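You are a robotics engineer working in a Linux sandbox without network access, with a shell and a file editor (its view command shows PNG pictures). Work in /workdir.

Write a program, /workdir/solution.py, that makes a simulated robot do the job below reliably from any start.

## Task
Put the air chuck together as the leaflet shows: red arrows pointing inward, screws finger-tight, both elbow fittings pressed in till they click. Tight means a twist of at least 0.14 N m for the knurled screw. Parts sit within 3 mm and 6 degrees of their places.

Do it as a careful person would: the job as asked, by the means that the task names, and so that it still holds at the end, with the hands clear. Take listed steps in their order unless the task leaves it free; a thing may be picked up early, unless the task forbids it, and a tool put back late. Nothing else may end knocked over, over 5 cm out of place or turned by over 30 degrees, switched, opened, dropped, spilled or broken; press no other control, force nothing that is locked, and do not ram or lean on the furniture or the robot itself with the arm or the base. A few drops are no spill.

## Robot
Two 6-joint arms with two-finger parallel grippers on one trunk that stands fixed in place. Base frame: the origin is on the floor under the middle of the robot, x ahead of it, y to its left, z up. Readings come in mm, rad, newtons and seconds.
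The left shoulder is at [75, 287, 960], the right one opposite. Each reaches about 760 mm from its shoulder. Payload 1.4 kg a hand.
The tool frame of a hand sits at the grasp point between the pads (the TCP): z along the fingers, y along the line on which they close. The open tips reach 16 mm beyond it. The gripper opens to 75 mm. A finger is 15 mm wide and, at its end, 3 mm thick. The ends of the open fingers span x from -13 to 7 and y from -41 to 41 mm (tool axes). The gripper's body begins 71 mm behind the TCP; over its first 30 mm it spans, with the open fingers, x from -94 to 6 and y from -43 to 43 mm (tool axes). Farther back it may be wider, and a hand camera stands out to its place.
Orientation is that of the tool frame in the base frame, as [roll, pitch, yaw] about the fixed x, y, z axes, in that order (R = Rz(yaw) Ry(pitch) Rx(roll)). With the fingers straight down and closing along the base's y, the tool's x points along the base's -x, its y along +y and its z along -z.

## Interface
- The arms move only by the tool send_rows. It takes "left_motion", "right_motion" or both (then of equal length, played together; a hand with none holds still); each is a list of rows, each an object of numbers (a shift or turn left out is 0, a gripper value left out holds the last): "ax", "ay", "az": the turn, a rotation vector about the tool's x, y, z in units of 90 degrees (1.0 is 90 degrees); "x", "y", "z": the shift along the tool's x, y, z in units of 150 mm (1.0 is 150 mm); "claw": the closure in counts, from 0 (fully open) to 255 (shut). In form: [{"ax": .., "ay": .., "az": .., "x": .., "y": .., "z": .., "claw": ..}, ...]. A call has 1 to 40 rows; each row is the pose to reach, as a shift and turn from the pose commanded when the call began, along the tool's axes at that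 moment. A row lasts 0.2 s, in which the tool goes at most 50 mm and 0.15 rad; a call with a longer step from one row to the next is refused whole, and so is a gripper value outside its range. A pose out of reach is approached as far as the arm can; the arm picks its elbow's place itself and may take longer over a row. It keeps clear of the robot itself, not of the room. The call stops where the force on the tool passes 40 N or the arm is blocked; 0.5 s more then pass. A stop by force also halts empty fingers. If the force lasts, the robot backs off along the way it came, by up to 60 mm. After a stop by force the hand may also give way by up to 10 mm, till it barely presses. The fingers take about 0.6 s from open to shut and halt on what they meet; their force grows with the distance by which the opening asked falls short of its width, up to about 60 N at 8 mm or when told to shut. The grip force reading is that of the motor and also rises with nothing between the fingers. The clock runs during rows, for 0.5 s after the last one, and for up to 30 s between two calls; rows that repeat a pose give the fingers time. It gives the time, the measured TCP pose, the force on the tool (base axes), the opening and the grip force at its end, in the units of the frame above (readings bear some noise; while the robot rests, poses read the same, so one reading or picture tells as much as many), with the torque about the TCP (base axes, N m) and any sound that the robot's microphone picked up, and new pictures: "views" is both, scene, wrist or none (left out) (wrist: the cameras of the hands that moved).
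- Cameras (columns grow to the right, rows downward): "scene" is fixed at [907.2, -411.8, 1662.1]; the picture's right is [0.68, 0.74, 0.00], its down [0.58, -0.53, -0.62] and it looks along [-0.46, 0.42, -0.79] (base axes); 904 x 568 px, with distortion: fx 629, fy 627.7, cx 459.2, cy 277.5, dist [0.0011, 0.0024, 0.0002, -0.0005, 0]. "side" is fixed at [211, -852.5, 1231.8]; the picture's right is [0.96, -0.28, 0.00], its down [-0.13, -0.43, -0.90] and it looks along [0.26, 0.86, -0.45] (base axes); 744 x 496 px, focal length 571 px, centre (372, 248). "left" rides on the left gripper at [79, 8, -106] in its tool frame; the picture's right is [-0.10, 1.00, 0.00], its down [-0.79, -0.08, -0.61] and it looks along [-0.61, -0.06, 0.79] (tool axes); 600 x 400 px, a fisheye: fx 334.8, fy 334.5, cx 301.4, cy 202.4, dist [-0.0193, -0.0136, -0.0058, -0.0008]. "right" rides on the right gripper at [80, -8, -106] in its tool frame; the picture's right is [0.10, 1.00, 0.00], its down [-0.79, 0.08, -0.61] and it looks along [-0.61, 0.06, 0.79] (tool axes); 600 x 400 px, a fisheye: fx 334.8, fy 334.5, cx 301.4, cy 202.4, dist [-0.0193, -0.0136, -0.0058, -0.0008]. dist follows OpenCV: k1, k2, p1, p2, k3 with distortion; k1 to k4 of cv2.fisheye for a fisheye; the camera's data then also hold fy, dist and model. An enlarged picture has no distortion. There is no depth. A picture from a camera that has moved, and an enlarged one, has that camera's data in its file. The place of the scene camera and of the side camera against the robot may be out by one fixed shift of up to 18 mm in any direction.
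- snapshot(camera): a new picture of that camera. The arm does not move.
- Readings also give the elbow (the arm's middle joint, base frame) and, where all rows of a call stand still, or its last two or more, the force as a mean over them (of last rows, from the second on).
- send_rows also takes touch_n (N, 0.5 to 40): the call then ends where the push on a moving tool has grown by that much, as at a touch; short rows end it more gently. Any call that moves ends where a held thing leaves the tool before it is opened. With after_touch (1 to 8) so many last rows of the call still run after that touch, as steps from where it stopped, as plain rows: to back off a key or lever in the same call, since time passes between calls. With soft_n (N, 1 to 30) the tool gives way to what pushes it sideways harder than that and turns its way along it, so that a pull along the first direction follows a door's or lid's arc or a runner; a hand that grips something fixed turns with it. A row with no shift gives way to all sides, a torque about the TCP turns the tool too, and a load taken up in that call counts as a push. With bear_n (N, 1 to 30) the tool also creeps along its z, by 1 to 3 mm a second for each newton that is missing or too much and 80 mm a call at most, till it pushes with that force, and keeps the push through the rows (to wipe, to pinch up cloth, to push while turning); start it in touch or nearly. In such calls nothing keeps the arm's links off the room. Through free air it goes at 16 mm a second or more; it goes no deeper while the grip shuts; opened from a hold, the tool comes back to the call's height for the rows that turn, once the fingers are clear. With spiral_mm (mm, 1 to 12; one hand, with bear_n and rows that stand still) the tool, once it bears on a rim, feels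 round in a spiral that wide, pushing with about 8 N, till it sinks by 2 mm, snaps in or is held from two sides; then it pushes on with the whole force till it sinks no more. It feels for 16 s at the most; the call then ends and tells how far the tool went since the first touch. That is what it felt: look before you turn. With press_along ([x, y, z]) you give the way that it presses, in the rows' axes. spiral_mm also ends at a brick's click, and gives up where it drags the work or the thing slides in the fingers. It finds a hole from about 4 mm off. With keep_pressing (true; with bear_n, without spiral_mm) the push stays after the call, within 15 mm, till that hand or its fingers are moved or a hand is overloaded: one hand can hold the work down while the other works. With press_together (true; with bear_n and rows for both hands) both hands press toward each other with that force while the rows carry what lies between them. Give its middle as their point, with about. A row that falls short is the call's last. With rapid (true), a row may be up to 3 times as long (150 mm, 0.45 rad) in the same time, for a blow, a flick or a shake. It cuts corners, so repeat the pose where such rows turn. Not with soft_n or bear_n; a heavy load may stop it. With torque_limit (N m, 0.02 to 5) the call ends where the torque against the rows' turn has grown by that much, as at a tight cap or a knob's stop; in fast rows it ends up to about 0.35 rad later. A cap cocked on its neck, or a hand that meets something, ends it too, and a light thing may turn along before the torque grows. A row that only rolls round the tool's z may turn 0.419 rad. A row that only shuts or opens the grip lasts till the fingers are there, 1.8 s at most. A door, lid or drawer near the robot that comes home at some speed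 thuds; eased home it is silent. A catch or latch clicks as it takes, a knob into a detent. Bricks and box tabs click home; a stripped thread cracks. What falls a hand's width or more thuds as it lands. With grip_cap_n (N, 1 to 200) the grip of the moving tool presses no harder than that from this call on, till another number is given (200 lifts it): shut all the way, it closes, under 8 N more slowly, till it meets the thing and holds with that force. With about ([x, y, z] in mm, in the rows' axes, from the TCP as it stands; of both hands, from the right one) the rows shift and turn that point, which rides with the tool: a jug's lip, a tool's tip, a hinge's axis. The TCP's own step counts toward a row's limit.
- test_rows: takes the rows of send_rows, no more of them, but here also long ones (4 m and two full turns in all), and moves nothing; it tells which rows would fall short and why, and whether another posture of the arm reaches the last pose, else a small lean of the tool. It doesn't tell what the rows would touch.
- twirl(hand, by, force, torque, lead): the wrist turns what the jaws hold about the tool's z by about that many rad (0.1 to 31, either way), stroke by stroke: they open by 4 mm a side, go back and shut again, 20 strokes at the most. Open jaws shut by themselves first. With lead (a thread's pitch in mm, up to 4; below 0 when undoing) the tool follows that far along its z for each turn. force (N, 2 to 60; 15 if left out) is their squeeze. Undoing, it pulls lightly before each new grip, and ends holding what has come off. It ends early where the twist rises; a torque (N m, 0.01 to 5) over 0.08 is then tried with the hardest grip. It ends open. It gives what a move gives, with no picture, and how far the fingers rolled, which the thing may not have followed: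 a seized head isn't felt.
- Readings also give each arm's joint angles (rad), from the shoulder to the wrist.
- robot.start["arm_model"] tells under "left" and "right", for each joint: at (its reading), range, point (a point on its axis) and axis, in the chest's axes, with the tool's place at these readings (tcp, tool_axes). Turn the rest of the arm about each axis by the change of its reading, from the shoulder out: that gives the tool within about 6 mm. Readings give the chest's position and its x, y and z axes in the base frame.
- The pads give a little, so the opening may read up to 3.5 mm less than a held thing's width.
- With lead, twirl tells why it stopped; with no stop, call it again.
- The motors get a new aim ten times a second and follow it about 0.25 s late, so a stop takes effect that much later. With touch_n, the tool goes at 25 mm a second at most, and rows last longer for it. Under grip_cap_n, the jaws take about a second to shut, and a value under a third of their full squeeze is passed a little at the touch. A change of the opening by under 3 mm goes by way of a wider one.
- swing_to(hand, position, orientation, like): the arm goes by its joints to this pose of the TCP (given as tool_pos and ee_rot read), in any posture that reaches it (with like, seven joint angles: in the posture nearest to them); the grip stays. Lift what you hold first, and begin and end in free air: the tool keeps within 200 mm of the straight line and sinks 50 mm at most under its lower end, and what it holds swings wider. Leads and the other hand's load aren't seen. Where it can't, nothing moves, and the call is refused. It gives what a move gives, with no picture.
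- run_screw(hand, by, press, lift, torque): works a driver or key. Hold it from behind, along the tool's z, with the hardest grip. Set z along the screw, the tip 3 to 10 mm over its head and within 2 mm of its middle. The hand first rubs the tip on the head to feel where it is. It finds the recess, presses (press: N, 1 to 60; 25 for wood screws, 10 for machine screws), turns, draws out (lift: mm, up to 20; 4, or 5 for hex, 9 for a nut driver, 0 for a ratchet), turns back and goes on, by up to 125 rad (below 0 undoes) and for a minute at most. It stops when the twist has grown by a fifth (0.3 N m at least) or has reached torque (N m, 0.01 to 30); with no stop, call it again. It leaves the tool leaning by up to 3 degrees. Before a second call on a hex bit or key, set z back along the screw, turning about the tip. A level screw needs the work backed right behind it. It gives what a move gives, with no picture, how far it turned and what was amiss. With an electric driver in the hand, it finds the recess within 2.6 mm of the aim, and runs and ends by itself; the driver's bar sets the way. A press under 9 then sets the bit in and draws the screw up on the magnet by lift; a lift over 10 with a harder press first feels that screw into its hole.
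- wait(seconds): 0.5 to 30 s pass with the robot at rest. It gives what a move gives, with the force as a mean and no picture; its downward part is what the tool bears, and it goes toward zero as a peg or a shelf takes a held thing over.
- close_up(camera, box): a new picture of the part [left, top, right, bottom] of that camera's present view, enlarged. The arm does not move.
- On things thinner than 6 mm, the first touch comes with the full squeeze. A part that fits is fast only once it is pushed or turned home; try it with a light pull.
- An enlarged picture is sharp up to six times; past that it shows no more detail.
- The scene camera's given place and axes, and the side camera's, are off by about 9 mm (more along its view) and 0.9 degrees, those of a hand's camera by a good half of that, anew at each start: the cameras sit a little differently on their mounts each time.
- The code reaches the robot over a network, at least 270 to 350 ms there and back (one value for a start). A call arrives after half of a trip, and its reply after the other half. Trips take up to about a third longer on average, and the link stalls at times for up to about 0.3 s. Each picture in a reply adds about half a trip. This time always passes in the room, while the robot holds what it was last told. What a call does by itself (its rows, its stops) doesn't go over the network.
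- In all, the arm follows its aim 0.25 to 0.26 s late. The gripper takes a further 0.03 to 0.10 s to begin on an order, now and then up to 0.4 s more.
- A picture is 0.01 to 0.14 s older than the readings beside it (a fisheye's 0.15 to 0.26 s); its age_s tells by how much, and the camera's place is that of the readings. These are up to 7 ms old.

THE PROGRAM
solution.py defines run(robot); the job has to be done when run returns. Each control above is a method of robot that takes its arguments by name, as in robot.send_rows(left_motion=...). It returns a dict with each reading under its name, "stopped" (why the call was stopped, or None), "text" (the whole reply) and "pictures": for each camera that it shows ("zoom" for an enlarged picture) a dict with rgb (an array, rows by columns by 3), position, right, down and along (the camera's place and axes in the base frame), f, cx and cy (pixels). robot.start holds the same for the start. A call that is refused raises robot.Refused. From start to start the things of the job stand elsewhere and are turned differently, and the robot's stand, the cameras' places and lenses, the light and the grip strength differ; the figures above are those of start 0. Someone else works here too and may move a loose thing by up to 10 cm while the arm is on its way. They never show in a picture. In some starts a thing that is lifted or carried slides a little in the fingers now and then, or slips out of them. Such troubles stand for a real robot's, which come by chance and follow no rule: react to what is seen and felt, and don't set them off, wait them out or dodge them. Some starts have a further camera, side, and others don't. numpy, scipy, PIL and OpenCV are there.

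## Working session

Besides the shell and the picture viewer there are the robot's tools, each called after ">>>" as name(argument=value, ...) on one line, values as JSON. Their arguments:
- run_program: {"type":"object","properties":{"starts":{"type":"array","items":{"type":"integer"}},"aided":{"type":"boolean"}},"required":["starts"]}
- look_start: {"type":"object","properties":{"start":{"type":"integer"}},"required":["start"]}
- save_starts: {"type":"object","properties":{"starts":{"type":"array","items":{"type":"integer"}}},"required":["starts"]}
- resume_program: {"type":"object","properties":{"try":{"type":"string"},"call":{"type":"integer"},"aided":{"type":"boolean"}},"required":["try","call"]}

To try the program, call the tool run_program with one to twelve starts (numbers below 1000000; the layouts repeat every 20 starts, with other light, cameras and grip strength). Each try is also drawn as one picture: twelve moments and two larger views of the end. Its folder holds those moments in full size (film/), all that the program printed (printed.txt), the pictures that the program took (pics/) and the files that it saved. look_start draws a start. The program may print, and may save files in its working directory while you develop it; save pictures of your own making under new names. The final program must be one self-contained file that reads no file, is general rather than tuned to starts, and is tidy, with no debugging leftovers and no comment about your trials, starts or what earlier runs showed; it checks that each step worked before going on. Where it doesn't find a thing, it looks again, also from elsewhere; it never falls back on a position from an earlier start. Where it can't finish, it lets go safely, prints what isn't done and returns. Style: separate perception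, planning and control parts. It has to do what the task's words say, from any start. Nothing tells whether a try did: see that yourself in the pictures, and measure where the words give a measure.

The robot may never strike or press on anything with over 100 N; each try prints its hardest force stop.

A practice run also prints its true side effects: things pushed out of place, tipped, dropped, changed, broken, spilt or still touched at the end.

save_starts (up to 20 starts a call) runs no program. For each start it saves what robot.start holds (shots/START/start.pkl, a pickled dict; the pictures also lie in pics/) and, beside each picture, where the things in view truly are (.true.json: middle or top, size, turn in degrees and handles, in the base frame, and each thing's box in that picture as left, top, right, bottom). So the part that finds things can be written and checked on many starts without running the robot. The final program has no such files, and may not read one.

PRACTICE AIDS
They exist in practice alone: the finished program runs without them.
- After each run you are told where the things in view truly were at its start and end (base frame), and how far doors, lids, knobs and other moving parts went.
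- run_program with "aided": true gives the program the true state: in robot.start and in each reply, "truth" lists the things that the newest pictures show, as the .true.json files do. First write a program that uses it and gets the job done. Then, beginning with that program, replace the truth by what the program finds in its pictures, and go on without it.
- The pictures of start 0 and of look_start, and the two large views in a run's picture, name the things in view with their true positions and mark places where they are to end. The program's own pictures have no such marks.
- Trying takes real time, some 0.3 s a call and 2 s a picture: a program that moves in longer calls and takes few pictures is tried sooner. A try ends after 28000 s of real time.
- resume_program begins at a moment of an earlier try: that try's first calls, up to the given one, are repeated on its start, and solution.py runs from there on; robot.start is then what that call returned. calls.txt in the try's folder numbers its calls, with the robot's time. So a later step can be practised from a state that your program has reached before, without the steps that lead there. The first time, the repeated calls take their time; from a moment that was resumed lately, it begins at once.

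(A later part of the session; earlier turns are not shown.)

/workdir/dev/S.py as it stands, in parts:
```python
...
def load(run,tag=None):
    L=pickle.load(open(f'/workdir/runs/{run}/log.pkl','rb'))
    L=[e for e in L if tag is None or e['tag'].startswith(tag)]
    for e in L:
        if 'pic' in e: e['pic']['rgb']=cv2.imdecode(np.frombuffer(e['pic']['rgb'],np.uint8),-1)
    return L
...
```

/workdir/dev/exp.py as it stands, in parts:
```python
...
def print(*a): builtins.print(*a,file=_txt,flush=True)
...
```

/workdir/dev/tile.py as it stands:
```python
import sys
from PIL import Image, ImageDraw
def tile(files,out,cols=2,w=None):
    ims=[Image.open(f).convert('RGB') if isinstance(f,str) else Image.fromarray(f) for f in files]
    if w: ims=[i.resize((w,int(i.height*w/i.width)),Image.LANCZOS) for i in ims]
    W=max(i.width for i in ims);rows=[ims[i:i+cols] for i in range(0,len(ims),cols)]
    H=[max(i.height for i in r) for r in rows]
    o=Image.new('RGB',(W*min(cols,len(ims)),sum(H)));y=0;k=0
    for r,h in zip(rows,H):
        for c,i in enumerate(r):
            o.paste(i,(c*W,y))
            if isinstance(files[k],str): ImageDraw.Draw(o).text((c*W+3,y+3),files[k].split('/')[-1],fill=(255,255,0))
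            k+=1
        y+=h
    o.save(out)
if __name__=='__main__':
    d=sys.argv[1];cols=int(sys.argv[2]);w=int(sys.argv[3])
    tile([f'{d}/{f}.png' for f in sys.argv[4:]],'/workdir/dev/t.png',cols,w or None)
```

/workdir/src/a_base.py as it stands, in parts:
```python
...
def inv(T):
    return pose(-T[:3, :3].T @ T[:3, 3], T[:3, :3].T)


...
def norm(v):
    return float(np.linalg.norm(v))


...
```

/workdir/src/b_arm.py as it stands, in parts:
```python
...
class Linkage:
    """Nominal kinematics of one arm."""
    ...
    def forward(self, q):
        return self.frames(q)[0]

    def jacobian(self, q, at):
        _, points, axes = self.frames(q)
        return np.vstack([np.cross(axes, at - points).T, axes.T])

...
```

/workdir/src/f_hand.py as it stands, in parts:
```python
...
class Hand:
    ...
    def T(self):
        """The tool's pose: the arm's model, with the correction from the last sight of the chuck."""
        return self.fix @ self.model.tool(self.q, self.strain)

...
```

```bash
cd /workdir; cat src/c_track.py; sed -n 1,174p src/b_arm.py | grep -n "def \|class \|^[A-Z_]* =" 
```

```text
# ======================================================================================
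# Perception: fitting a shape's edges to a picture
# ======================================================================================


class View:
    """A picture without distortion, the pose of its camera, and what may hide things in it."""

    def __init__(self, picture, camera, blockers=()):
        self.rgb = np.ascontiguousarray(picture['rgb'])
        self.f = float(picture['f'])
        self.centre = np.array([picture['cx'], picture['cy']], float) - 0.5
        self.size = np.array(self.rgb.shape[1::-1])
        self.camera = camera
        self.blockers = list(blockers)
        self.kept = {}

    def project(self, P):
        X = apply(inv(self.camera), P)
        return X[..., :2] / np.maximum(X[..., 2:], 1.0) * self.f + self.centre

    def ray(self, uv):
        xy = (np.asarray(uv, float) - self.centre) / self.f
        return np.concatenate([xy, np.ones_like(xy[..., :1])], -1) @ self.camera[:3, :3].T

    def on_level(self, uv, z):
        d = self.ray(uv)
        return self.camera[:3, 3] + d * (z - self.camera[2, 3]) / d[..., 2:]

    def contains(self, uv, margin=3):
        return np.all((uv > margin) & (uv < self.size - 1 - margin), axis=-1)

    def scale(self, point):
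        """Pixels per mm at a point."""
        return self.f / norm(self.camera[:3, 3] - point)

    def slopes(self, cue, blur):
        """Gradients of a colour cue along columns and along rows."""
        if (cue, blur) not in self.kept:
            soft = cv2.GaussianBlur(cue(self.rgb.astype(np.float32)), (0, 0), blur)
            self.kept[cue, blur] = [np.atleast_3d(cv2.Sobel(soft, cv2.CV_32F, *o) / 8) for o in ((1, 0), (0, 1))]
        return self.kept[cue, blur]

    def edge_maps(self, cue, slack):
        """For eight directions: how much of an edge there is within slack pixels."""
        if (cue, slack, 'maps') not in self.kept:
            gx, gy = self.slopes(cue, 1.4 if slack > 1 else 0.7)
            maps = []
            for k in range(8):
                c, s = np.float32(np.cos(k * np.pi / 8)), np.float32(np.sin(k * np.pi / 8))
                a, b = np.sum((gx * c + gy * s) ** 2, axis=2), np.sum((gy * c - gx * s) ** 2, axis=2)
                m = a / (a + (4 if slack > 1 else 12)) * np.exp(-b / (0.3 * a + 0.05))
                m = cv2.GaussianBlur(cv2.dilate(m, np.ones((2 * slack + 1,) * 2)), (0, 0), 0.8 * slack + 0.6)
                maps.append(np.pad((m - 0.7 * cv2.blur(m, (8 * slack + 19,) * 2))[1:-1, 1:-1], 1))
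            self.kept[cue, slack, 'maps'] = np.array(maps)
        return self.kept[cue, slack, 'maps']


def sample(image, uv):
    uv = np.asarray(uv, np.float32)
    return np.atleast_3d(cv2.remap(image, uv[..., 0], uv[..., 1], cv2.INTER_LINEAR, borderMode=cv2.BORDER_REPLICATE))


def blocked(shape, start, way):
    """Which rays run into the shape's solid."""
    hit, live, gone = np.zeros(len(start), bool), np.arange(len(start)), np.full(len(start), 0.6)
    for _ in range(14):
        ahead = gone[live, None] + np.array([0, 0.4, 0.9, 1.5]) * (1 + gone[live, None] / 15)
        d = shape.distance(*np.moveaxis(start[live, None] + way[live, None] * ahead[..., None], -1, 0))
        hit[live] = d.min(1) < -0.25
        gone[live] = ahead[:, -1] + np.maximum(d[:, -1], 0.6 + gone[live] / 20)
        live = live[~hit[live] & (gone[live] < 170)]
        if not len(live):
            break
    return hit


def unhidden(eye, P, solids):
    """Which points can be seen from the eye; solids are (shape, pose) pairs."""
    seen = np.ones(len(P), bool)
    for shape, T in solids:
        index = np.flatnonzero(seen)
        start = apply(inv(T), P[index])
        way = apply(inv(T), eye) - start
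        way /= np.linalg.norm(way, axis=1, keepdims=True)
        along = -np.einsum('ij,ij->i', start - shape.middle, way)
        closest = start - shape.middle + way * np.maximum(along, 0)[:, None]
        near = np.linalg.norm(closest, axis=1) < shape.radius
        if near.any():
            seen[index[near][blocked(shape, start[near], way[near])]] = False
    return seen


def in_sight(view, P, solids):
    seen = view.contains(view.project(P))
    seen[seen] = unhidden(view.camera[:3, 3], P[seen], solids)
    return seen


def visible_edges(view, shape, T, others=()):
    P, D, W = shape.edges(apply(inv(T), view.camera[:3, 3]))
    seen = in_sight(view, apply(T, P), [(shape, T), *view.blockers, *others])
    return P[seen], D[seen], W[seen]


def project_edges(view, T, P, D):
    """Pixels and picture normals of edge points, and how a twist of T moves them along those."""
    M = inv(view.camera) @ T
    X, tangent = apply(M, P), D @ M[:3, :3].T
    depth = np.maximum(X[:, 2:], 1.0)
    xy = X[:, :2] / depth
    t = tangent[:, :2] - xy * tangent[:, 2:]
    n = np.c_[-t[:, 1], t[:, 0]] / np.maximum(np.linalg.norm(t, axis=1, keepdims=True), 1e-6)
    g = (np.c_[n, -np.sum(n * xy, 1)] * view.f / depth) @ M[:3, :3]
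    return xy * view.f + view.centre, n, np.c_[g, np.cross(P, g)]


def edge_peaks(view, cue, uv, n, reach, blur):
    """Along each normal: the offsets of gradient peaks and their weights, from 0 to 1."""
    offsets = np.arange(-reach - 1, reach + 1.01, 0.5)
    t = np.c_[-n[:, 1], n[:, 0]]
    gx, gy = view.slopes(cue, blur)
    across = along = 0
    for side in (-1.5, 0, 1.5):
        at = (uv + t * side)[:, None] + n[:, None] * offsets[:, None]
        a, b = sample(gx, at), sample(gy, at)
        across = across + a * n[:, None, :1] + b * n[:, None, 1:]
        along = along + a * t[:, None, :1] + b * t[:, None, 1:]
    if across.shape[2] == 1:
        across = np.maximum(across, 0)
    s, c = np.linalg.norm(across, axis=2) / 5.2, np.linalg.norm(along, axis=2) / 5.2
    left, mid, right = s[:, :-2], s[:, 1:-1], s[:, 2:]
    peak = (mid > left) & (mid >= right)
    fine = 0.25 * (left - right) / np.minimum(left - 2 * mid + right, -1e-6)
    strength = mid ** 2 / (mid ** 2 + (1.6 / blur) ** 2)
    straight = np.exp(-(c[:, 1:-1] / (mid + 0.3)) ** 2 / 0.3)
    return offsets[1:-1] + np.where(peak, fine, 0), np.where(peak, strength * straight, 0)


def match(offsets, weights, moved, width):
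    """Mean offset of the peaks near each edge point, and how sure that is."""
    d = offsets - moved[:, None]
    w = weights * np.exp(-0.5 * (d / width) ** 2)
    total = w.sum(1)
    return (w * d).sum(1) / np.maximum(total, 1e-9), total / (total + 0.25)


class Fit:
    """A fitted pose, its information matrix, and the share of the visible edges that were found."""

    def __init__(self, T, info, share, count):
        self.T, self.info, self.share, self.count = T, info, share, count


def fit_shape(views, shape, T0, prior, reach=2.5, others=(), start=None):
    """Refines the pose T0 (prior: its information matrix); edges may lie reach mm off."""
    views = views if isinstance(views, list) else [views]
    T = (T0 if start is None else start).copy()
    scales = [v.scale(apply(T, shape.middle)) for v in views]
    info, share, count = np.zeros((6, 6)), 0.0, 0
    widths = np.geomspace(reach / 2, shape.rough, int(np.ceil(np.log(reach / 2 / shape.rough) / np.log(1.7))) + 1)
    for stage, width_mm in enumerate(widths):
        if stage in (0, 2):
            edges = [visible_edges(v, shape, T, others) for v in views]
        terms = []
        for view, scale, (P, D, W) in zip(views, scales, edges):
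            if len(P) < 6:
                continue
            width = max(width_mm * scale, 0.7)
            uv, n, J = project_edges(view, T, P, D)
            blur = 0.7 if width < 3 else 1.4
            terms.append((J, W, width, *edge_peaks(view, shape.cue, uv, n, int(2.5 * width + 2), blur)))
        if not terms:
            break
        d, off = np.zeros(6), untwist(inv(T0) @ T)
        for _ in range(6):
            info, pull, found = np.zeros((6, 6)), np.zeros(6), []
            for J, W, width, offsets, weights in terms:
                error, sure = match(offsets, weights, J @ d, width)
                w = W * sure / (1.0 + 0.5 * width) ** 2
                info += J.T @ (J * w[:, None])
                pull += J.T @ (w * error)
                found.append(sure)
            d += np.linalg.solve(info + prior, pull - prior @ (off + d))
        T = T @ twist(d)
        found = np.concatenate(found)
        share, count = float(found.mean() / 0.75), len(found)
    return Fit(T, info, share, count)


def score_places(view, shape, T, shifts, step, others=()):
    """How well the picture's edges agree with the shape at each shift of the pose T."""
    P, D, _ = visible_edges(view, shape, T, others)
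    if len(P) < 6:
        return np.zeros(len(shifts))
    P, D = (a[np.linspace(0, len(a) - 1, min(len(a), 160)).astype(int)] for a in (P, D))
    n = project_edges(view, T, P, D)[1]
    bins = np.round(np.arctan2(n[:, 1], n[:, 0]) / np.pi * 8).astype(int) % 8
    uv = np.clip(np.round(view.project(apply(T, P) + shifts[:, None])), 0, view.size - 1).astype(int)
    maps = view.edge_maps(shape.cue, int(step * view.scale(apply(T, shape.middle)) * 0.3))
    return maps[bins, uv[..., 1], uv[..., 0]].mean(1)


def level_grid(xs, ys):
    return np.stack([*np.meshgrid(xs, ys), np.zeros((len(ys), len(xs)))], -1).reshape(-1, 3)


def distinct(scored, gap, keep, turn=7):
    """The best poses among (score, pose) pairs that differ by more than gap mm or turn degrees."""
    best = []
    for _, T in sorted(scored, key=lambda pair: -pair[0]):
        if all(norm(T[:3, 3] - B[:3, 3]) > gap or norm(rotvec(T @ inv(B))) > turn * DEG for B in best):
            best.append(T)
            if len(best) == keep:
                break
    return best


def search_shape(view, shape, T0, span, yaws=(0,), step=2.0, others=(), keep=3, level=True):
    """The best poses among turns of T0 by yaws and shifts by up to span mm, level or else across the view."""
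    side = np.arange(-span, span + step / 2, step)
    shifts, scored = level_grid(side, side) @ (np.eye(3) if level else view.camera[:3, :3].T), []
    for yaw in yaws:
        T = turned(T0, UP * yaw * DEG, apply(T0, shape.middle))
        score = score_places(view, shape, T, shifts, step, others)
        scored += [(score[i], shifted(T, shifts[i])) for i in np.argsort(-score)[:12]]
    return distinct(scored, 1.5 * step, keep)
7:WRIST_IN_TOOL = np.array([-44.0, 0.0, -166.3])
8:JOINT_LOW = np.array([-2.5, -1.4, 0.42, -1.50, 0.15, -2.02])
9:JOINT_HIGH = np.array([2.5, 2.0, 2.90, 1.50, 2.98, 2.02])
12:def tool_turn(heading, tilt):
17:def heading_of(T):
21:class Linkage:
24:    def __init__(self, side):
32:    def frames(self, q):
42:    def forward(self, q):
45:    def jacobian(self, q, at):
49:    def inverse(self, T):
65:    def weight_torques(self, q):
74:def joint_room(q):
79:class ArmModel:
88:    def __init__(self, side, mount):
94:    def mount(self):
97:    def effects(self, q, strain):
100:    def true_joints(self, q, strain):
103:    def tool(self, q, strain=np.zeros(6)):
106:    def room(self, T):
110:    def joints(self, T, strain=np.zeros(6)):
117:def screws_of(points, axes):
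122:class Calibration:
125:    def __init__(self, models, place):
131:    def body(self):
134:    def add(self, side, q, strain, camera_in_body, info):
139:    def add_seat(self, side, camera_in_tool, info):
146:    def improve(self):
```

View /workdir/start0/pics/000_scene.png

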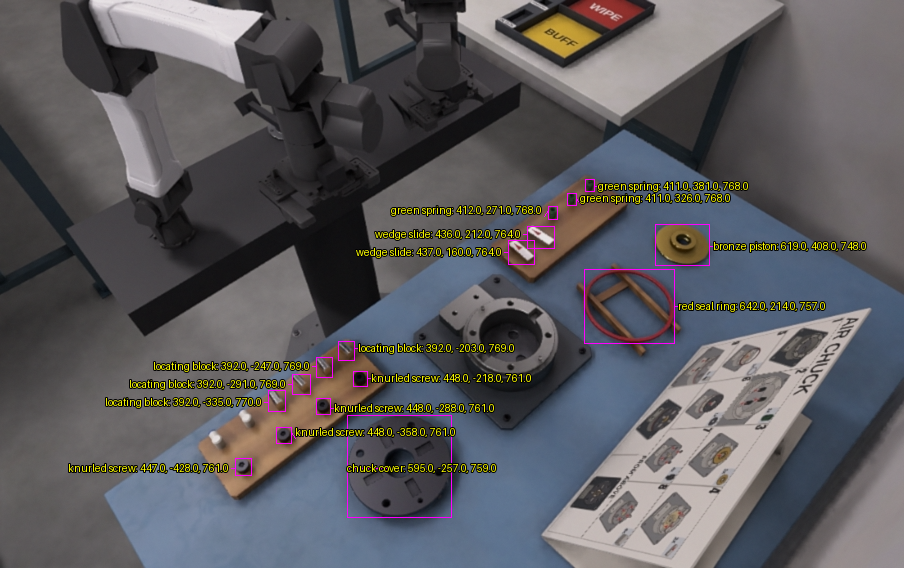

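```bash
cd /workdir; W=190 dev/L 023_start104 "=== SEAT 6" "poise|register" | sed -n 1,60p
```

```text
325 === SEAT 6
325 PLAN ring left True tilt 0 hd -100 -130 [0. -74.1 1.5] 4.8 spare 5.5 1.6
327 look ring share 0.74 181 moved [0.06 -0.1 3.56] yaw -100.0
330 look ring share 0.72 136 moved [0.38 -1.23 0.85] yaw -100.0
330 grasp off [-1.51 2.11 -0.86] [-0.25 -0.36 -0.21]
333 look ring share 0.74 139 moved [-0.01 1.65 -0.33] yaw -100.0
333 grasp off [-1.41 1.01 0.17] [-0.09 -0.11 0.03]
334 gripped 4.8
339 measure share 0.67 361 change [1.08 -0.28 0.45 0.17 0.15 -0.68]
340 approach off [-1.87 1.3 ] turn [0.63 0.67 -0.21] height 10.9
342 measure share 0.71 361 change [0.01 0.14 -0.46 -0.16 -0.12 0.03]
342 trim off [-1.05 2.55]
343 trim off [3.47 -0.04]
344 trim off [-2.25 1.24]
345 trim off [-0.19 -0.95]
347 landed [-2.05 1.57 6.12] [-0.11 0.36 0.28]
348 swayed [1.28 -0.69 -7.84] [-0.63 0.26 0.16]
349 bedded [1.76 0.16 -1.79] [-0.77 0.32 -0.02]
356 TEXT ['stops so far: 1, the hardest at 40 N', 'stopped in row 3 (left hand): the force on the tool passed its limit at 40 N (the readings are from after the stop)']
356 FAILURE stopped in row 3 (left hand): the force on the tool passed its limit at 40 N (the readings are from after the stop); the commanded pose is now the measured one
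357 TEXT ['stops so far: 1, the hardest at 40 N']
358 TEXT ['stops so far: 1, the hardest at 40 N']
359 TEXT ['stops so far: 1, the hardest at 40 N']
360 survey ('cover', 0.78, 608.0, -226.0, 749.0, -174) ('screw', 0.93, 479.0, -424.0, 742.0, 0) ('screw', 0.92, 478.0, -353.0, 742.0, 0) ('screw', 0.9, 478.0, -283.0, 742.0, 0) ('elbow', 0.6
361 TEXT ['stops so far: 1, the hardest at 40 N']
362 survey ('cover', 0.78, 607.0, -226.0, 749.0, -174) ('screw', 0.91, 479.0, -423.0, 742.0, 0) ('screw', 0.91, 478.0, -353.0, 742.0, 0) ('screw', 0.9, 478.0, -283.0, 742.0, 0) ('screw', 0.8
363 TEXT ['stops so far: 1, the hardest at 40 N']
364 survey ('cover', 0.78, 607.0, -226.0, 749.0, -174) ('screw', 0.91, 479.0, -423.0, 742.0, 0) ('screw', 0.91, 478.0, -353.0, 742.0, 0) ('screw', 0.9, 478.0, -283.0, 742.0, 0) ('screw', 0.8
365 TEXT ['stops so far: 1, the hardest at 40 N']
366 survey ('cover', 0.78, 607.0, -226.0, 749.0, -174) ('screw', 0.91, 479.0, -423.0, 742.0, 0) ('screw', 0.91, 478.0, -353.0, 742.0, 0) ('screw', 0.9, 478.0, -283.0, 742.0, 0) ('screw', 0.8
367 TEXT ['stops so far: 1, the hardest at 40 N']
368 survey ('cover', 0.78, 607.0, -226.0, 749.0, -174) ('screw', 0.91, 479.0, -423.0, 742.0, 0) ('screw', 0.91, 478.0, -353.0, 742.0, 0) ('screw', 0.9, 478.0, -283.0, 742.0, 0) ('screw', 0.8
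369 TEXT ['stops so far: 1, the hardest at 40 N']
370 survey ('cover', 0.78, 607.0, -226.0, 749.0, -174) ('screw', 0.91, 479.0, -423.0, 742.0, 0) ('screw', 0.91, 478.0, -353.0, 742.0, 0) ('screw', 0.9, 478.0, -283.0, 742.0, 0) ('screw', 0.8
371 TEXT ['stops so far: 1, the hardest at 40 N']
372 survey ('cover', 0.78, 607.0, -226.0, 749.0, -174) ('screw', 0.91, 479.0, -423.0, 742.0, 0) ('screw', 0.91, 478.0, -353.0, 742.0, 0) ('screw', 0.9, 478.0, -283.0, 742.0, 0) ('screw', 0.8
373 TEXT ['stops so far: 1, the hardest at 40 N']
374 survey ('cover', 0.78, 607.0, -226.0, 749.0, -174) ('screw', 0.91, 479.0, -423.0, 742.0, 0) ('screw', 0.91, 478.0, -353.0, 742.0, 0) ('screw', 0.9, 478.0, -283.0, 742.0, 0) ('screw', 0.8
374 FAILURE no loose ring is found
374 GIVEUP 6 the ring could not be fitted
374 CHECKPOINT done6 real 1837 cpu 197
374 === SEAT 7
374 PLAN cover right True tilt 28 hd 66 60 [-41.14 23.75 4.5 ] 55 spare 3.4 5.5
375 TEXT ['stops so far: 1, the hardest at 40 N']
376 look cover share 0.89 835 moved [3.47 1.65 3.46] yaw 6.0
377 TEXT ['stops so far: 1, the hardest at 40 N']
378 TEXT ['stops so far: 1, the hardest at 40 N']
379 look cover share 0.87 662 moved [-0.04 -0.92 0.13] yaw 5.9
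379 grasp off [3.33 1.22 1.47] [-0.11 0.14 0.35]
380 TEXT ['stops so far: 1, the hardest at 40 N']
381 TEXT ['stops so far: 1, the hardest at 40 N']
382 look cover share 0.87 654 moved [-0.41 0.11 -0.23] yaw 5.8
382 grasp off [1.77 0.17 0.4 ] [0.05 -0.04 0.12]
383 TEXT ['stops so far: 1, the hardest at 40 N']
383 gripped 53.2
384 TEXT ['stops so far: 1, the hardest at 40 N']
385 TEXT ['stops so far: 1, the hardest at 40 N']
386 TEXT ['stops so far: 1, the hardest at 40 N']
388 measure share 0.85 1160 change [1.27 1.7 0.13 -0.2 -0.21 2.02]
389 TEXT ['stops so far: 1, the hardest at 40 N']
```

```bash
cd /workdir; cat > dev/L <<'E'
#!/bin/bash
# L run [from-pattern] [extra exclude] ; N=lines
sed -n "/${2:-CHECKPOINT survey}/,\$p" /workdir/runs/$1/log.txt | grep -Ev "TEXT \['stops so far: [0-9]+, the hardest at [0-9]+ N'\]|${KEEP:-follow|nudge|shot|route cost|watch from}|^ |^Trace|^<run|^\$${3:+|$3}" | sed -E "s/ +/ /g; s/\[ /[/g; s/^\[([0-9]+) [0-9]+\]/\1/; s/'stops so far: [0-9]+, the hardest at [0-9]+ N', //; s/the force on the tool passed its limit at/force/; s/ \(the readings are from after the stop\)//; s/; the commanded pose is now the measured one//" | cut -c1-${W:-170} | head -${N:-60}
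E
KEEP=zzz N=14 dev/L 023_start104 "\[349 "; echo; KEEP=zzz N=5 dev/L 023_start105 "=== SEAT 6" ; grep -h "stopped in\|stopped at" runs/023_*/log.txt | grep -v torque | grep FAILURE | wc -l; for r in 105 108 111; do echo == $r; grep -B3 "FAILURE stopped" runs/023_start$r/log.txt | grep -v TEXT| cut -c1-150 | sed -E 's/ +/ /g' | head -50; done
```

```text
349 bedded [1.76 0.16 -1.79] [-0.77 0.32 -0.02]
353 follow left err [-1.53 -28.84 -7.57 1.99 0.25 -2.2 ] way [-0.5 1. -1. 1. 0.03 -0.63] run [-0.04 91.15 -110.67 66.15 0.01 -0.11]
354 register right share 0.87 732 corr [-0.11 0.05 -0.23] [0.04 0.05 -0.04]
355 follow right err [-1.71 6.1 -6.85 -3.23 -1.78 -1.99] way [-1. -1. 1. 1. 1. 1.] run [-238.66 -681.82 831.72 26.22 517. 985.83]
355 watch from [538.76 28.3 879.28] -59.99999999999999 24.299999999999983
356 TEXT ['stopped in row 3 (left hand): force 40 N']
356 FAILURE stopped in row 3 (left hand): force 40 N
357 follow left err [0.45 -16.3 46.37 -39.36 3.08 -4.99] way [1. -1. -1. -1. 1. 0.66] run [2.53 -19.07 -19.66 -64.75 1.08 0.66]
358 follow right err [-0.73 2.86 1.75 -8.91 -1.8 -0.01] way [-0.88 -0.52 -1. 1. 0.99 1. ] run [0.12 0.48 -116.4 119.28 -0.01 -0. ]
359 follow left err [-9.64 13.1 6.06 -20.32 -6.5 -15.7 ] way [-1. -1. 1. 1. -1. 1.] run [-613.36 -1380.38 1490.68 32.67 -21.7 1624.68]
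360 survey ('cover', 0.78, 608.0, -226.0, 749.0, -174) ('screw', 0.93, 479.0, -424.0, 742.0, 0) ('screw', 0.92, 478.0, -353.0, 742.0, 0) ('screw', 0.9, 478.0, -283.0, 742
360 shot 82 survey
361 follow right err [0.88 7.19 -5.46 -3.16 -4.04 -0.08] way [-1. -1. 1. -1. 1. 1.] run [-4.28 -8.38 123.2 -109.84 3.79 0.04]
362 survey ('cover', 0.78, 607.0, -226.0, 749.0, -174) ('screw', 0.91, 479.0, -423.0, 742.0, 0) ('screw', 0.91, 478.0, -353.0, 742.0, 0) ('screw', 0.9, 478.0, -283.0, 742

262 === SEAT 6
262 route cost 2.56
262 PLAN ring left True tilt 0 hd 80 70 [0. 74.1 1.5] 4.8 spare 5.5 1.6
263 TEXT ['stopped in row 7 (left hand): force 40 N']
263 FAILURE stopped in row 7 (left hand): force 40 N
19
== 105
[262 742] route cost 2.56
[262 742] PLAN ring left True tilt 0 hd 80 70 [ 0. 74.1 1.5] 4.8 spare 5.5 1.6
[263 756] FAILURE stopped in row 7 (left hand): the force on the tool passed its limit at 40 N (the readings are from after the stop); the commanded p
== 108
[173 508] grasp off [1.62 1.17 0.02] [-0.11 0.29 0.04]
[174 511] gripped 15.2
[175 514] FAILURE stopped in row 9 (left hand): the held thing left the tool; the commanded pose is now the measured one
--
[328 978] follow right err [ -2.42 17.42 -10.43 -1.6 -4.05 0.73] way [ 1. -1. -1. 1. 1. 1.] run [ 0.91 -32.78 -65.03 96.81 -0. 1.03
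[329 983] follow left err [ 0.11 0.66 -19.88 1.65 0.72 -0.97] way [-1. -1. 1. 1. 1. 1.] run [ -540.67 -1066.48 1215.18 147.9 100.
[330 986] FAILURE stopped in row 11 (right hand): the held thing left the tool; the commanded pose is now the measured one
--
[351 1072] gripped 53.5
[352 1075] follow right err [ 0.82 6.97 4.64 -17.32 -6.54 3.19] way [ 1. -1. -1. 1. -0.8 1. ] run [ 0. -37.45 -57.04 94.59 -1.8 
[353 1078] FAILURE stopped in row 6 (right hand): the held thing left the tool; the commanded pose is now the measured one
--
[629 1894] follow right err [ -8.51 -41.62 -3.4 -53.75 -43.09 -17.44] way [ 1. -1. 1. 1. 1. 1.] run [ 8.88 -19.26 20.23 18.99 40.69 22.4
[629 1894] poise [-20.3 -3.64 -24.72]
[630 1895] FAILURE stopped in row 2 (right hand): the force on the tool passed its limit at 40 N (the readings are from after the stop); the commanded
--
[726 2143] swayed [-13.58 0.37 -0.23] [-2.63 7.98 -0.39]
[727 2145] FAILURE stopped in row 7 (right hand): the force on the tool passed its limit at 40 N (the readings are from after the stop); the commanded
--
[904 2595] swayed [ 6.59 1.73 13.66] [-0.01 -4.14 0.17]
[905 2597] FAILURE stopped in row 10 (right hand): the held thing left the tool; the commanded pose is now the measured one
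== 111
[248 694] bedded [ 1.09 -0.65 0.44] [ 0.28 0.2 -0.29]
[249 698] bedded [ 2.29 0.15 -1.03] [ 0.24 -0.08 0.22]
[253 705] FAILURE stopped in row 10 (right hand): the force on the tool passed its limit at 40 N (the readings are from after the stop); the commanded
--
[435 1186] FAILURE stopped in row 11 (right hand): the force on the tool passed its limit at 40 N (the readings are from after the stop); the commande
--
[437 1191] route cost 1.48
[437 1191] PLAN screw right True tilt 32 hd 0 20 [ 0. 0. 22.] 20 spare 5.5 3.5
[438 1194] FAILURE stopped in row 4 (right hand): the force on the tool passed its limit at 40 N (the readings are from after the stop); the commanded
--
[440 1198] route cost 1.36
[440 1198] PLAN screw right True tilt 28 hd 0 20 [ 0. 0. 22.] 20 spare 5.5 3.7
[441 1202] FAILURE stopped in row 3 (right hand): the force on the tool passed its limit at 40 N (the readings are from after the stop); the commanded
--
[482 1306] screw at 0.82 [-0.18 -0.01 1.4 ]
[482 1306] poise [-3.44 0.13 2.37]
[483 1310] FAILURE stopped in row 7 (right hand): the force on the tool passed its limit at 40 N (the readings are from after the stop); the commanded
--
[485 1314] route cost 1.46
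[485 1314] PLAN block right True tilt 40 hd -9 -0 [ 0. 0. 11.] 12 spare 5.5 4.0
[486 1316] FAILURE stopped in row 4 (right hand): the force on the tool passed its limit at 40 N (the readings are from after the stop); the commanded
--
[488 1320] route cost 1.41
[488 1320] PLAN block right True tilt 36 hd 81 -0 [ 0. 0. 11.] 24 spare 5.5 4.2
[489 1322] FAILURE stopped in row 3 (right hand): the force on the tool passed its limit at 40 N (the readings are from after the stop); the commanded
```

```bash
cd /workdir; ls runs/023_start111 | grep -v "^s[0-9]\|^cp_"; ls runs/023_start111/film | head -20; sed -n 433,443p runs/023_start111/calls.txt | cut -c1-250; KEEP=zzz N=22 W=200 dev/L 023_start111 "\[431 " "survey|shot"
```

```text
calls.txt
film
film.png
log.txt
pics
printed.txt
solution.py
trace.pkl
views.pkl
00_0s.png
01_44s.png
02_90s.png
03_177s.png
04_261s.png
05_378s.png
06_537s.png
07_761s.png
08_996s.png
09_1233s.png
10_1450s.png
11_1662s.png
433 1181.6 s send_rows
434 1183.1 s send_rows
435 1186.1 s send_rows
436 1188.9 s send_rows
437 1190.7 s send_rows
438 1193.9 s send_rows
439 1196.6 s send_rows
440 1198.0 s send_rows
441 1201.8 s send_rows
442 1204.7 s send_rows
443 1206.8 s send_rows
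431 bedded [1.14 0.78 -4.01] [-0.6 0.69 0.7 ]
435 TEXT ['stopped in row 11 (right hand): force 40 N']
435 FAILURE stopped in row 11 (right hand): force 40 N
436 follow left err [-1.18 -5.86 0.28 1.47 -0.71 -1.84] way [1. 1. -1. 1. -0.42 0.82] run [1.54 10.17 -136.21 124.96 0.58 1.82]
437 TEXT ['stopped in row 5 (right hand): force 40 N']
437 GIVEUP 8 stopped in row 5 (right hand): force 40 N
437 CHECKPOINT done8 real 1968 cpu 197
437 === SEAT 9
437 route cost 1.48
437 PLAN screw right True tilt 32 hd 0 20 [0. 0. 22.] 20 spare 5.5 3.5
438 TEXT ['stopped in row 4 (right hand): force 40 N']
438 FAILURE stopped in row 4 (right hand): force 40 N
439 follow left err [-0.99 -11.71 -0.38 -1.67 1.69 -2.59] way [1. 1. -1. 1. 0.18 1. ] run [1.52 39.07 -189.78 148.82 0.59 1.39]
440 TEXT ['stopped in row 3 (right hand): force 40 N']
440 GIVEUP 9 stopped in row 3 (right hand): force 40 N
440 CHECKPOINT done9 real 1986 cpu 198
440 === SEAT 10
440 route cost 1.36
440 PLAN screw right True tilt 28 hd 0 20 [0. 0. 22.] 20 spare 5.5 3.7
441 TEXT ['stopped in row 3 (right hand): force 40 N']
441 FAILURE stopped in row 3 (right hand): force 40 N
442 follow left err [-0.32 -3.62 11.81 -10.43 0.94 -1.54] way [1. 1. -1. 1. 1. 1.] run [1.52 129.27 -351.74 235.6 0.83 1.41]
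```

```bash
cd /workdir; cat > dev/a1.py <<'E'
from S import *
import re
for run,cp in (('023_start111','done8'),('023_start111','done9'),('023_start111','done10'),('023_start111','done11'),('023_start105','done5')):
    s=pickle.load(open(f'/workdir/runs/{run}/cp_{cp}.pkl','rb'))
    for side,h in zip(('left','right'),s['hands']):
        L=Linkage(side);T=L.forward(h['q']);J=L.jacobian(h['q'],T[:3,3]).copy();J[:3]/=1000
        tau=np.array([.4,1.4,.8,.08,.11,.08])
        A=np.linalg.inv(J.T)[:3]
        print(run,cp,side,h['q'],T[:3,3],'worst F',norm(np.abs(A)@tau))
E
cd dev; python a1.py; sed -n 1,118p ../src/b_arm.py
```

```text
023_start111 done8 left [ 0.17  0.74  0.97  0.96  0.89 -1.06] [573.78 138.11 965.8 ] worst F 17.16990432380014
023_start111 done8 right [0.55 1.25 0.48 0.82 1.51 0.16] [578.22  36.74 838.31] worst F 49.77326586905444
023_start111 done9 left [ 0.17  0.77  0.78  1.11  0.89 -1.07] [ 574.86  138.2  1002.11] worst F 22.642421186301615
023_start111 done9 right [0.54 1.22 0.49 0.87 1.49 0.18] [572.19  31.49 849.99] worst F 47.62406523900977
023_start111 done10 left [ 0.16  0.9   0.42  1.33  0.89 -1.07] [ 578.04  138.2  1031.58] worst F 65.77173422612852
023_start111 done10 right [0.52 1.24 0.5  0.89 1.44 0.2 ] [563.5   26.69 836.59] worst F 45.99127469676501
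023_start111 done11 left [-0.03 -0.05  1.87  1.02  1.57 -0.06] [347.39 310.19 978.31] worst F 9.198598320535725
023_start111 done11 right [ 0.5   1.22  0.48  1.27  1.23 -1.23] [531.87 -26.5  836.53] worst F 50.22543639632481
023_start105 done5 left [ 0.43  1.32  0.43  1.05  0.79 -1.02] [549.49 -21.41 826.1 ] worst F 62.63547253726974
023_start105 done5 right [ 0.35  0.88  0.74  1.25  1.26 -0.92] [ 533.46 -107.5   932.83] worst F 24.6698196696732

# ======================================================================================
# The robot's own geometry, and its calibration from pictures of the chuck body
# ======================================================================================

UPPER_ARM, FOREARM, FOREARM_BEND, WRIST_LINK = 264.0, np.hypot(60, 245), np.arctan2(60, 245), 74.0
WRIST_IN_TOOL = np.array([-44.0, 0.0, -166.3])
JOINT_LOW = np.array([-2.5, -1.4, 0.42, -1.50, 0.15, -2.02])
JOINT_HIGH = np.array([2.5, 2.0, 2.90, 1.50, 2.98, 2.02])


def tool_turn(heading, tilt):
    """Fingers down, leaning by tilt so that they point toward heading; they close on the level."""
    return yawed(heading) @ rot([0, -tilt * DEG, 0]) @ np.diag([-1.0, 1.0, -1.0])


def heading_of(T):
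    return np.arctan2(-T[0, 1], T[1, 1]) / DEG


class Linkage:
    """Nominal kinematics of one arm."""

    def __init__(self, side):
        g = self.sign = 1.0 if side == 'left' else -1.0
        self.points = np.array([[60, 0, 920], [80, 0, 960], [80, 0, 1224], [20, 0, 1469], [20, 0, 1543],
                                [20, 0, 1543]]) + [0, 300 * g, 0]
        self.axes = np.array([[0, 0, -g], [0, 1, 0], [0, 1, 0], [0, 1, 0], [-g, 0, 0], [0, 1, 0]])
        R = np.array([[1, 0, 0], [0, 0, -g], [0, g, 0]])
        self.tool = pose(self.points[5] - R @ WRIST_IN_TOOL, R)

    def frames(self, q):
        """The tool's pose, and a point and the axis of each joint."""
        R, p, points, axes = np.eye(3), np.zeros(3), [], []
        for point, axis, angle in zip(self.points, self.axes, q):
            points.append(R @ point + p)
            axes.append(R @ axis)
            R = R @ rot(axis * angle)
            p = points[-1] - R @ point
        return pose(p, R) @ self.tool, np.array(points), np.array(axes)

    def forward(self, q):
        return self.frames(q)[0]

    def jacobian(self, q, at):
        _, points, axes = self.frames(q)
        return np.vstack([np.cross(axes, at - points).T, axes.T])

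    def inverse(self, T):
        """Joint angles for a tool pose; the arm comes out straight if the pose is too far."""
        g, x, z = self.sign, T[:3, 0], T[:3, 2]
        wrist = apply(T, WRIST_IN_TOOL) - self.points[0] * [1, 1, 0]
        azimuth = np.arctan2(wrist[1], wrist[0])
        out, across = yawed(azimuth / DEG)[:, :2].T
        pitch = np.arctan2(z @ out, z[2]) % (2 * np.pi)
        r = wrist @ out - 20 - WRIST_LINK * np.sin(pitch)
        h = wrist[2] - 960 - WRIST_LINK * np.cos(pitch)
        bend = np.arccos(np.clip((r * r + h * h - UPPER_ARM ** 2 - FOREARM ** 2) / (2 * UPPER_ARM * FOREARM), -1, 1))
        shoulder = np.arctan2(r, h) - np.arctan2(FOREARM * np.sin(bend), UPPER_ARM + FOREARM * np.cos(bend))
        elbow = bend + FOREARM_BEND
        m = out * np.cos(pitch) - UP * np.sin(pitch)
        return np.array([-g * azimuth, shoulder, elbow, pitch - shoulder - elbow,
                         np.arccos(np.clip(-g * z @ across, -1, 1)), np.arctan2(-g * x @ np.cross(z, m), x @ m)])

    def weight_torques(self, q):
        """Rough torques (N m) of the arm's own weight."""
        T, P, A = self.frames(q)
        centres = np.array([(P[1] + P[2]) / 2, (P[2] + P[3]) / 2, (P[3] + P[4]) / 2, P[4], apply(T, [-44, 0, -90])])
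        masses = np.triu(np.tile([1.2, 1.0, 0.5, 0.4, 0.7], (6, 1)), -1)
        levers = masses @ centres - masses.sum(1, keepdims=True) * P
        return np.sum(A * np.cross(levers, -9.81e-3 * UP), axis=1)


def joint_room(q):
    """How far the nearest joint is from its limit (rad); below zero is out of reach."""
    return float(np.min(np.minimum(q - JOINT_LOW, JOINT_HIGH - q)))


class ArmModel:
    """Where the tool and the camera truly are, given what the motors read.

    The unknowns are, per joint, an offset, a sag under weight and a play, and the camera's seat.
    """

    USUAL = np.r_[np.zeros(6), [0, 0.5, 1, 7, 7, 3], [2.4, 1.2, 0.5, 0.3, 1.6, 0.6], np.zeros(6)] * np.repeat([1e-3, 1], [18, 6])
    SCATTER = np.r_[np.full(6, 0.04), np.array([1, 1, 2, 3, 3, 3, 1.5, 1, 1, 1.5, 1.5, 1.5]) * 1e-3, 4, 4, 8, [0.008] * 3]

    def __init__(self, side, mount):
        self.linkage = Linkage(side)
        self.nominal_mount = mount
        self.values = self.USUAL.copy()

    @property
    def mount(self):
        return self.nominal_mount @ twist(self.values[18:])

    def effects(self, q, strain):
        return np.array([np.ones(6), self.linkage.weight_torques(q), -np.tanh(strain / 0.002)])

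    def true_joints(self, q, strain):
        return q + np.sum(self.effects(q, strain) * self.values[:18].reshape(3, 6), axis=0)

    def tool(self, q, strain=np.zeros(6)):
        return self.linkage.forward(self.true_joints(q, strain))

    def room(self, T):
        """How far the tool pose T keeps the joints from their limits."""
        return joint_room(self.linkage.inverse(T) - self.values[:6])

    def joints(self, T, strain=np.zeros(6)):
        """The readings at which the tool truly has the pose T."""
        q = true = self.linkage.inverse(T)
        q = q - self.values[:6]
        return q + true - self.true_joints(q, strain)


def screws_of(points, axes):
    """Twists about the origin of turns about these lines, as columns."""
```

```bash
cd /workdir; N=75 W=130 dev/L 023_start108 "=== SEAT 9" "survey|register|trim|look"
```

```text
556 === SEAT 9
556 PLAN screw right True tilt 32 hd -0 19 [0. 0. 22.] 20 spare 5.5 3.5
561 grasp off [-0.76 0.64 -1.12] [-0.2 -0.02 -0.05]
562 gripped 18.6
567 measure share 0.79 118 change [-0.85 -0.03 0.28 -0.07 0.14 -0. ]
568 approach off [0.84 -0.85] turn [-0.08 0.13 -0.23] height 5.1
570 measure share 0.80 116 change [0.04 0.02 -0.06 0.03 -0.03 0. ]
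572 landed [1.52 2.22 5.34] [-0.51 -0.36 0.26]
573 swayed [-0.07 -0.06 -10.64] [-0.14 0.25 0.22]
574 bedded [-0.4 1.53 -0.57] [-0.21 0.29 0.3 ]
578 strokes ('right', 52, 85, -35)
582 screw at 0.85 [-0.09 -0.13 5.91]
582 poise [-1.34 2.57 -1.72]
583 poise [0.45 2.35 7.11]
584 poise [-1.67 -0.25 1.78]
586 turn 85 -35 width 18.4 twist 0.06 [-2.69 0.83 1.1 ]
590 screw at 0.81 [-0.13 -0.13 5.43]
590 poise [-1.98 2.58 -1.9 ]
591 poise [-3.22 1.22 2.36]
592 poise [-0.49 1.1 -2.66]
593 poise [-0.37 0.78 1.65]
595 turn 85 -35 width 18.7 twist 0.08 [-4.41 1.81 0.99]
599 screw at 0.85 [-0.07 -0.17 4.73]
599 poise [-1.51 0.91 0.2 ]
601 TEXT ['stopped in row 24 (right hand): the torque grew by the amount asked']
601 turn 85 -30 width 18.7 twist None [-2.84 0.62 3.08]
605 screw at 0.89 [0.35 -0.19 4.3 ]
605 poise [-3.92 4.44 -1.97]
606 poise [-0.15 1.62 8.17]
607 poise [4.62 2.55 17.22]
608 poise [5.99 0.19 14.61]
609 poise [7.81 2.14 19.97]
612 TEXT ['stopped in row 25 (right hand): the torque grew by the amount asked']
612 turn 85 -32 width 18.8 twist None [-5.56 -0.81 -0.83]
616 screw at 0.88 [-0.17 -0.03 3.95]
616 poise [-4.02 4.24 -1.87]
617 poise [-8.91 -1.19 -14.1 ]
618 poise [-7.72 1.71 -11.39]
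619 poise [-10.28 0.15 -14.76]
620 poise [-9.45 0.65 -12.67]
623 turn 85 -34 width 18.3 twist 0.1 [-16.14 -3.56 -13.07]
627 screw at 0.85 [-0.14 -0.04 3.51]
627 poise [-4.18 4.6 -1.88]
628 poise [-17.53 -3.65 -20.98]
629 poise [-20.3 -3.64 -24.72]
630 TEXT ['stopped in row 2 (right hand): force 40 N']
630 FAILURE stopped in row 2 (right hand): force 40 N
636 PLAN screw right True tilt 32 hd 0 19 [0. 0. 22.] 20 spare 5.5 3.5
641 grasp off [-14.76 1.34 2.35] [-1.05 -2.16 -0.04]
644 grasp off [-11.72 3.28 0.78] [-1.48 -1.56 0.1 ]
647 grasp off [-7.15 3.43 0.63] [-1.18 -1.18 0.2 ]
650 grasp off [-3.27 2.34 -0.18] [-1.04 -0.27 -1.07]
652 gripped 18.3
657 measure share 0.73 148 change [-0.89 3.7 1.04 7.4 0.53 0.06]
658 approach off [-1.87 -0.85] turn [0.86 1.74 0.88] height 15.9
659 approach off [-3.13 0.46] turn [0.57 1.72 0.33] height 15.2
660 approach off [-4.52 0.42] turn [0.01 1.84 1.03] height 15.4
662 measure share 0.79 139 change [-1.01 -0.01 0.06 0.05 1.85 -0.23]
667 landed [7.75 0.87 14.75] [-1.24 0.04 -1.67]
668 swayed [8.16 1.62 13.26] [-1.85 -2.48 -2.27]
669 swayed [9.39 1.57 13.36] [-2.1 -5.46 -3.12]
670 swayed [11.07 0.95 13.45] [-2.67 -8.87 -4.13]
674 measure share 0.84 141 change [-1.99 -0.53 0.06 -1. 4.14 -0.51]
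675 approach off [-9.5 -0.69] turn [-0.36 2.75 1.15] height 15.1
676 approach off [-9.73 -0.38] turn [-0.55 2.78 0.86] height 14.6
677 approach off [-10.04 -0.61] turn [-0.56 2.8 0.75] height 14.5
679 measure share 0.82 145 change [-0.35 -0.18 -0.06 -0.44 1.04 -0.1 ]
684 landed [12.28 0.34 14.84] [-0.77 -1.8 -0.93]
685 swayed [12.31 1.47 13.95] [-1.07 -5.54 -2.13]
686 swayed [14.41 1.49 -0.57] [-0.75 -9.52 -3.54]
687 swayed [15.42 0.36 -0.05] [-0.25 -13.74 -5.06]
691 measure share 0.72 144 change [0.18 0.21 -0.06 0.14 0.17 0.03]
693 approach off [-13.43 -1.75] turn [-1.17 1.91 0.75] height 0.9
695 approach off [-12.72 0.6 ] turn [-0.67 2.18 1.03] height 1.5
697 approach off [-12.34 0.83] turn [-0.44 2.77 0.88] height 5.9
```

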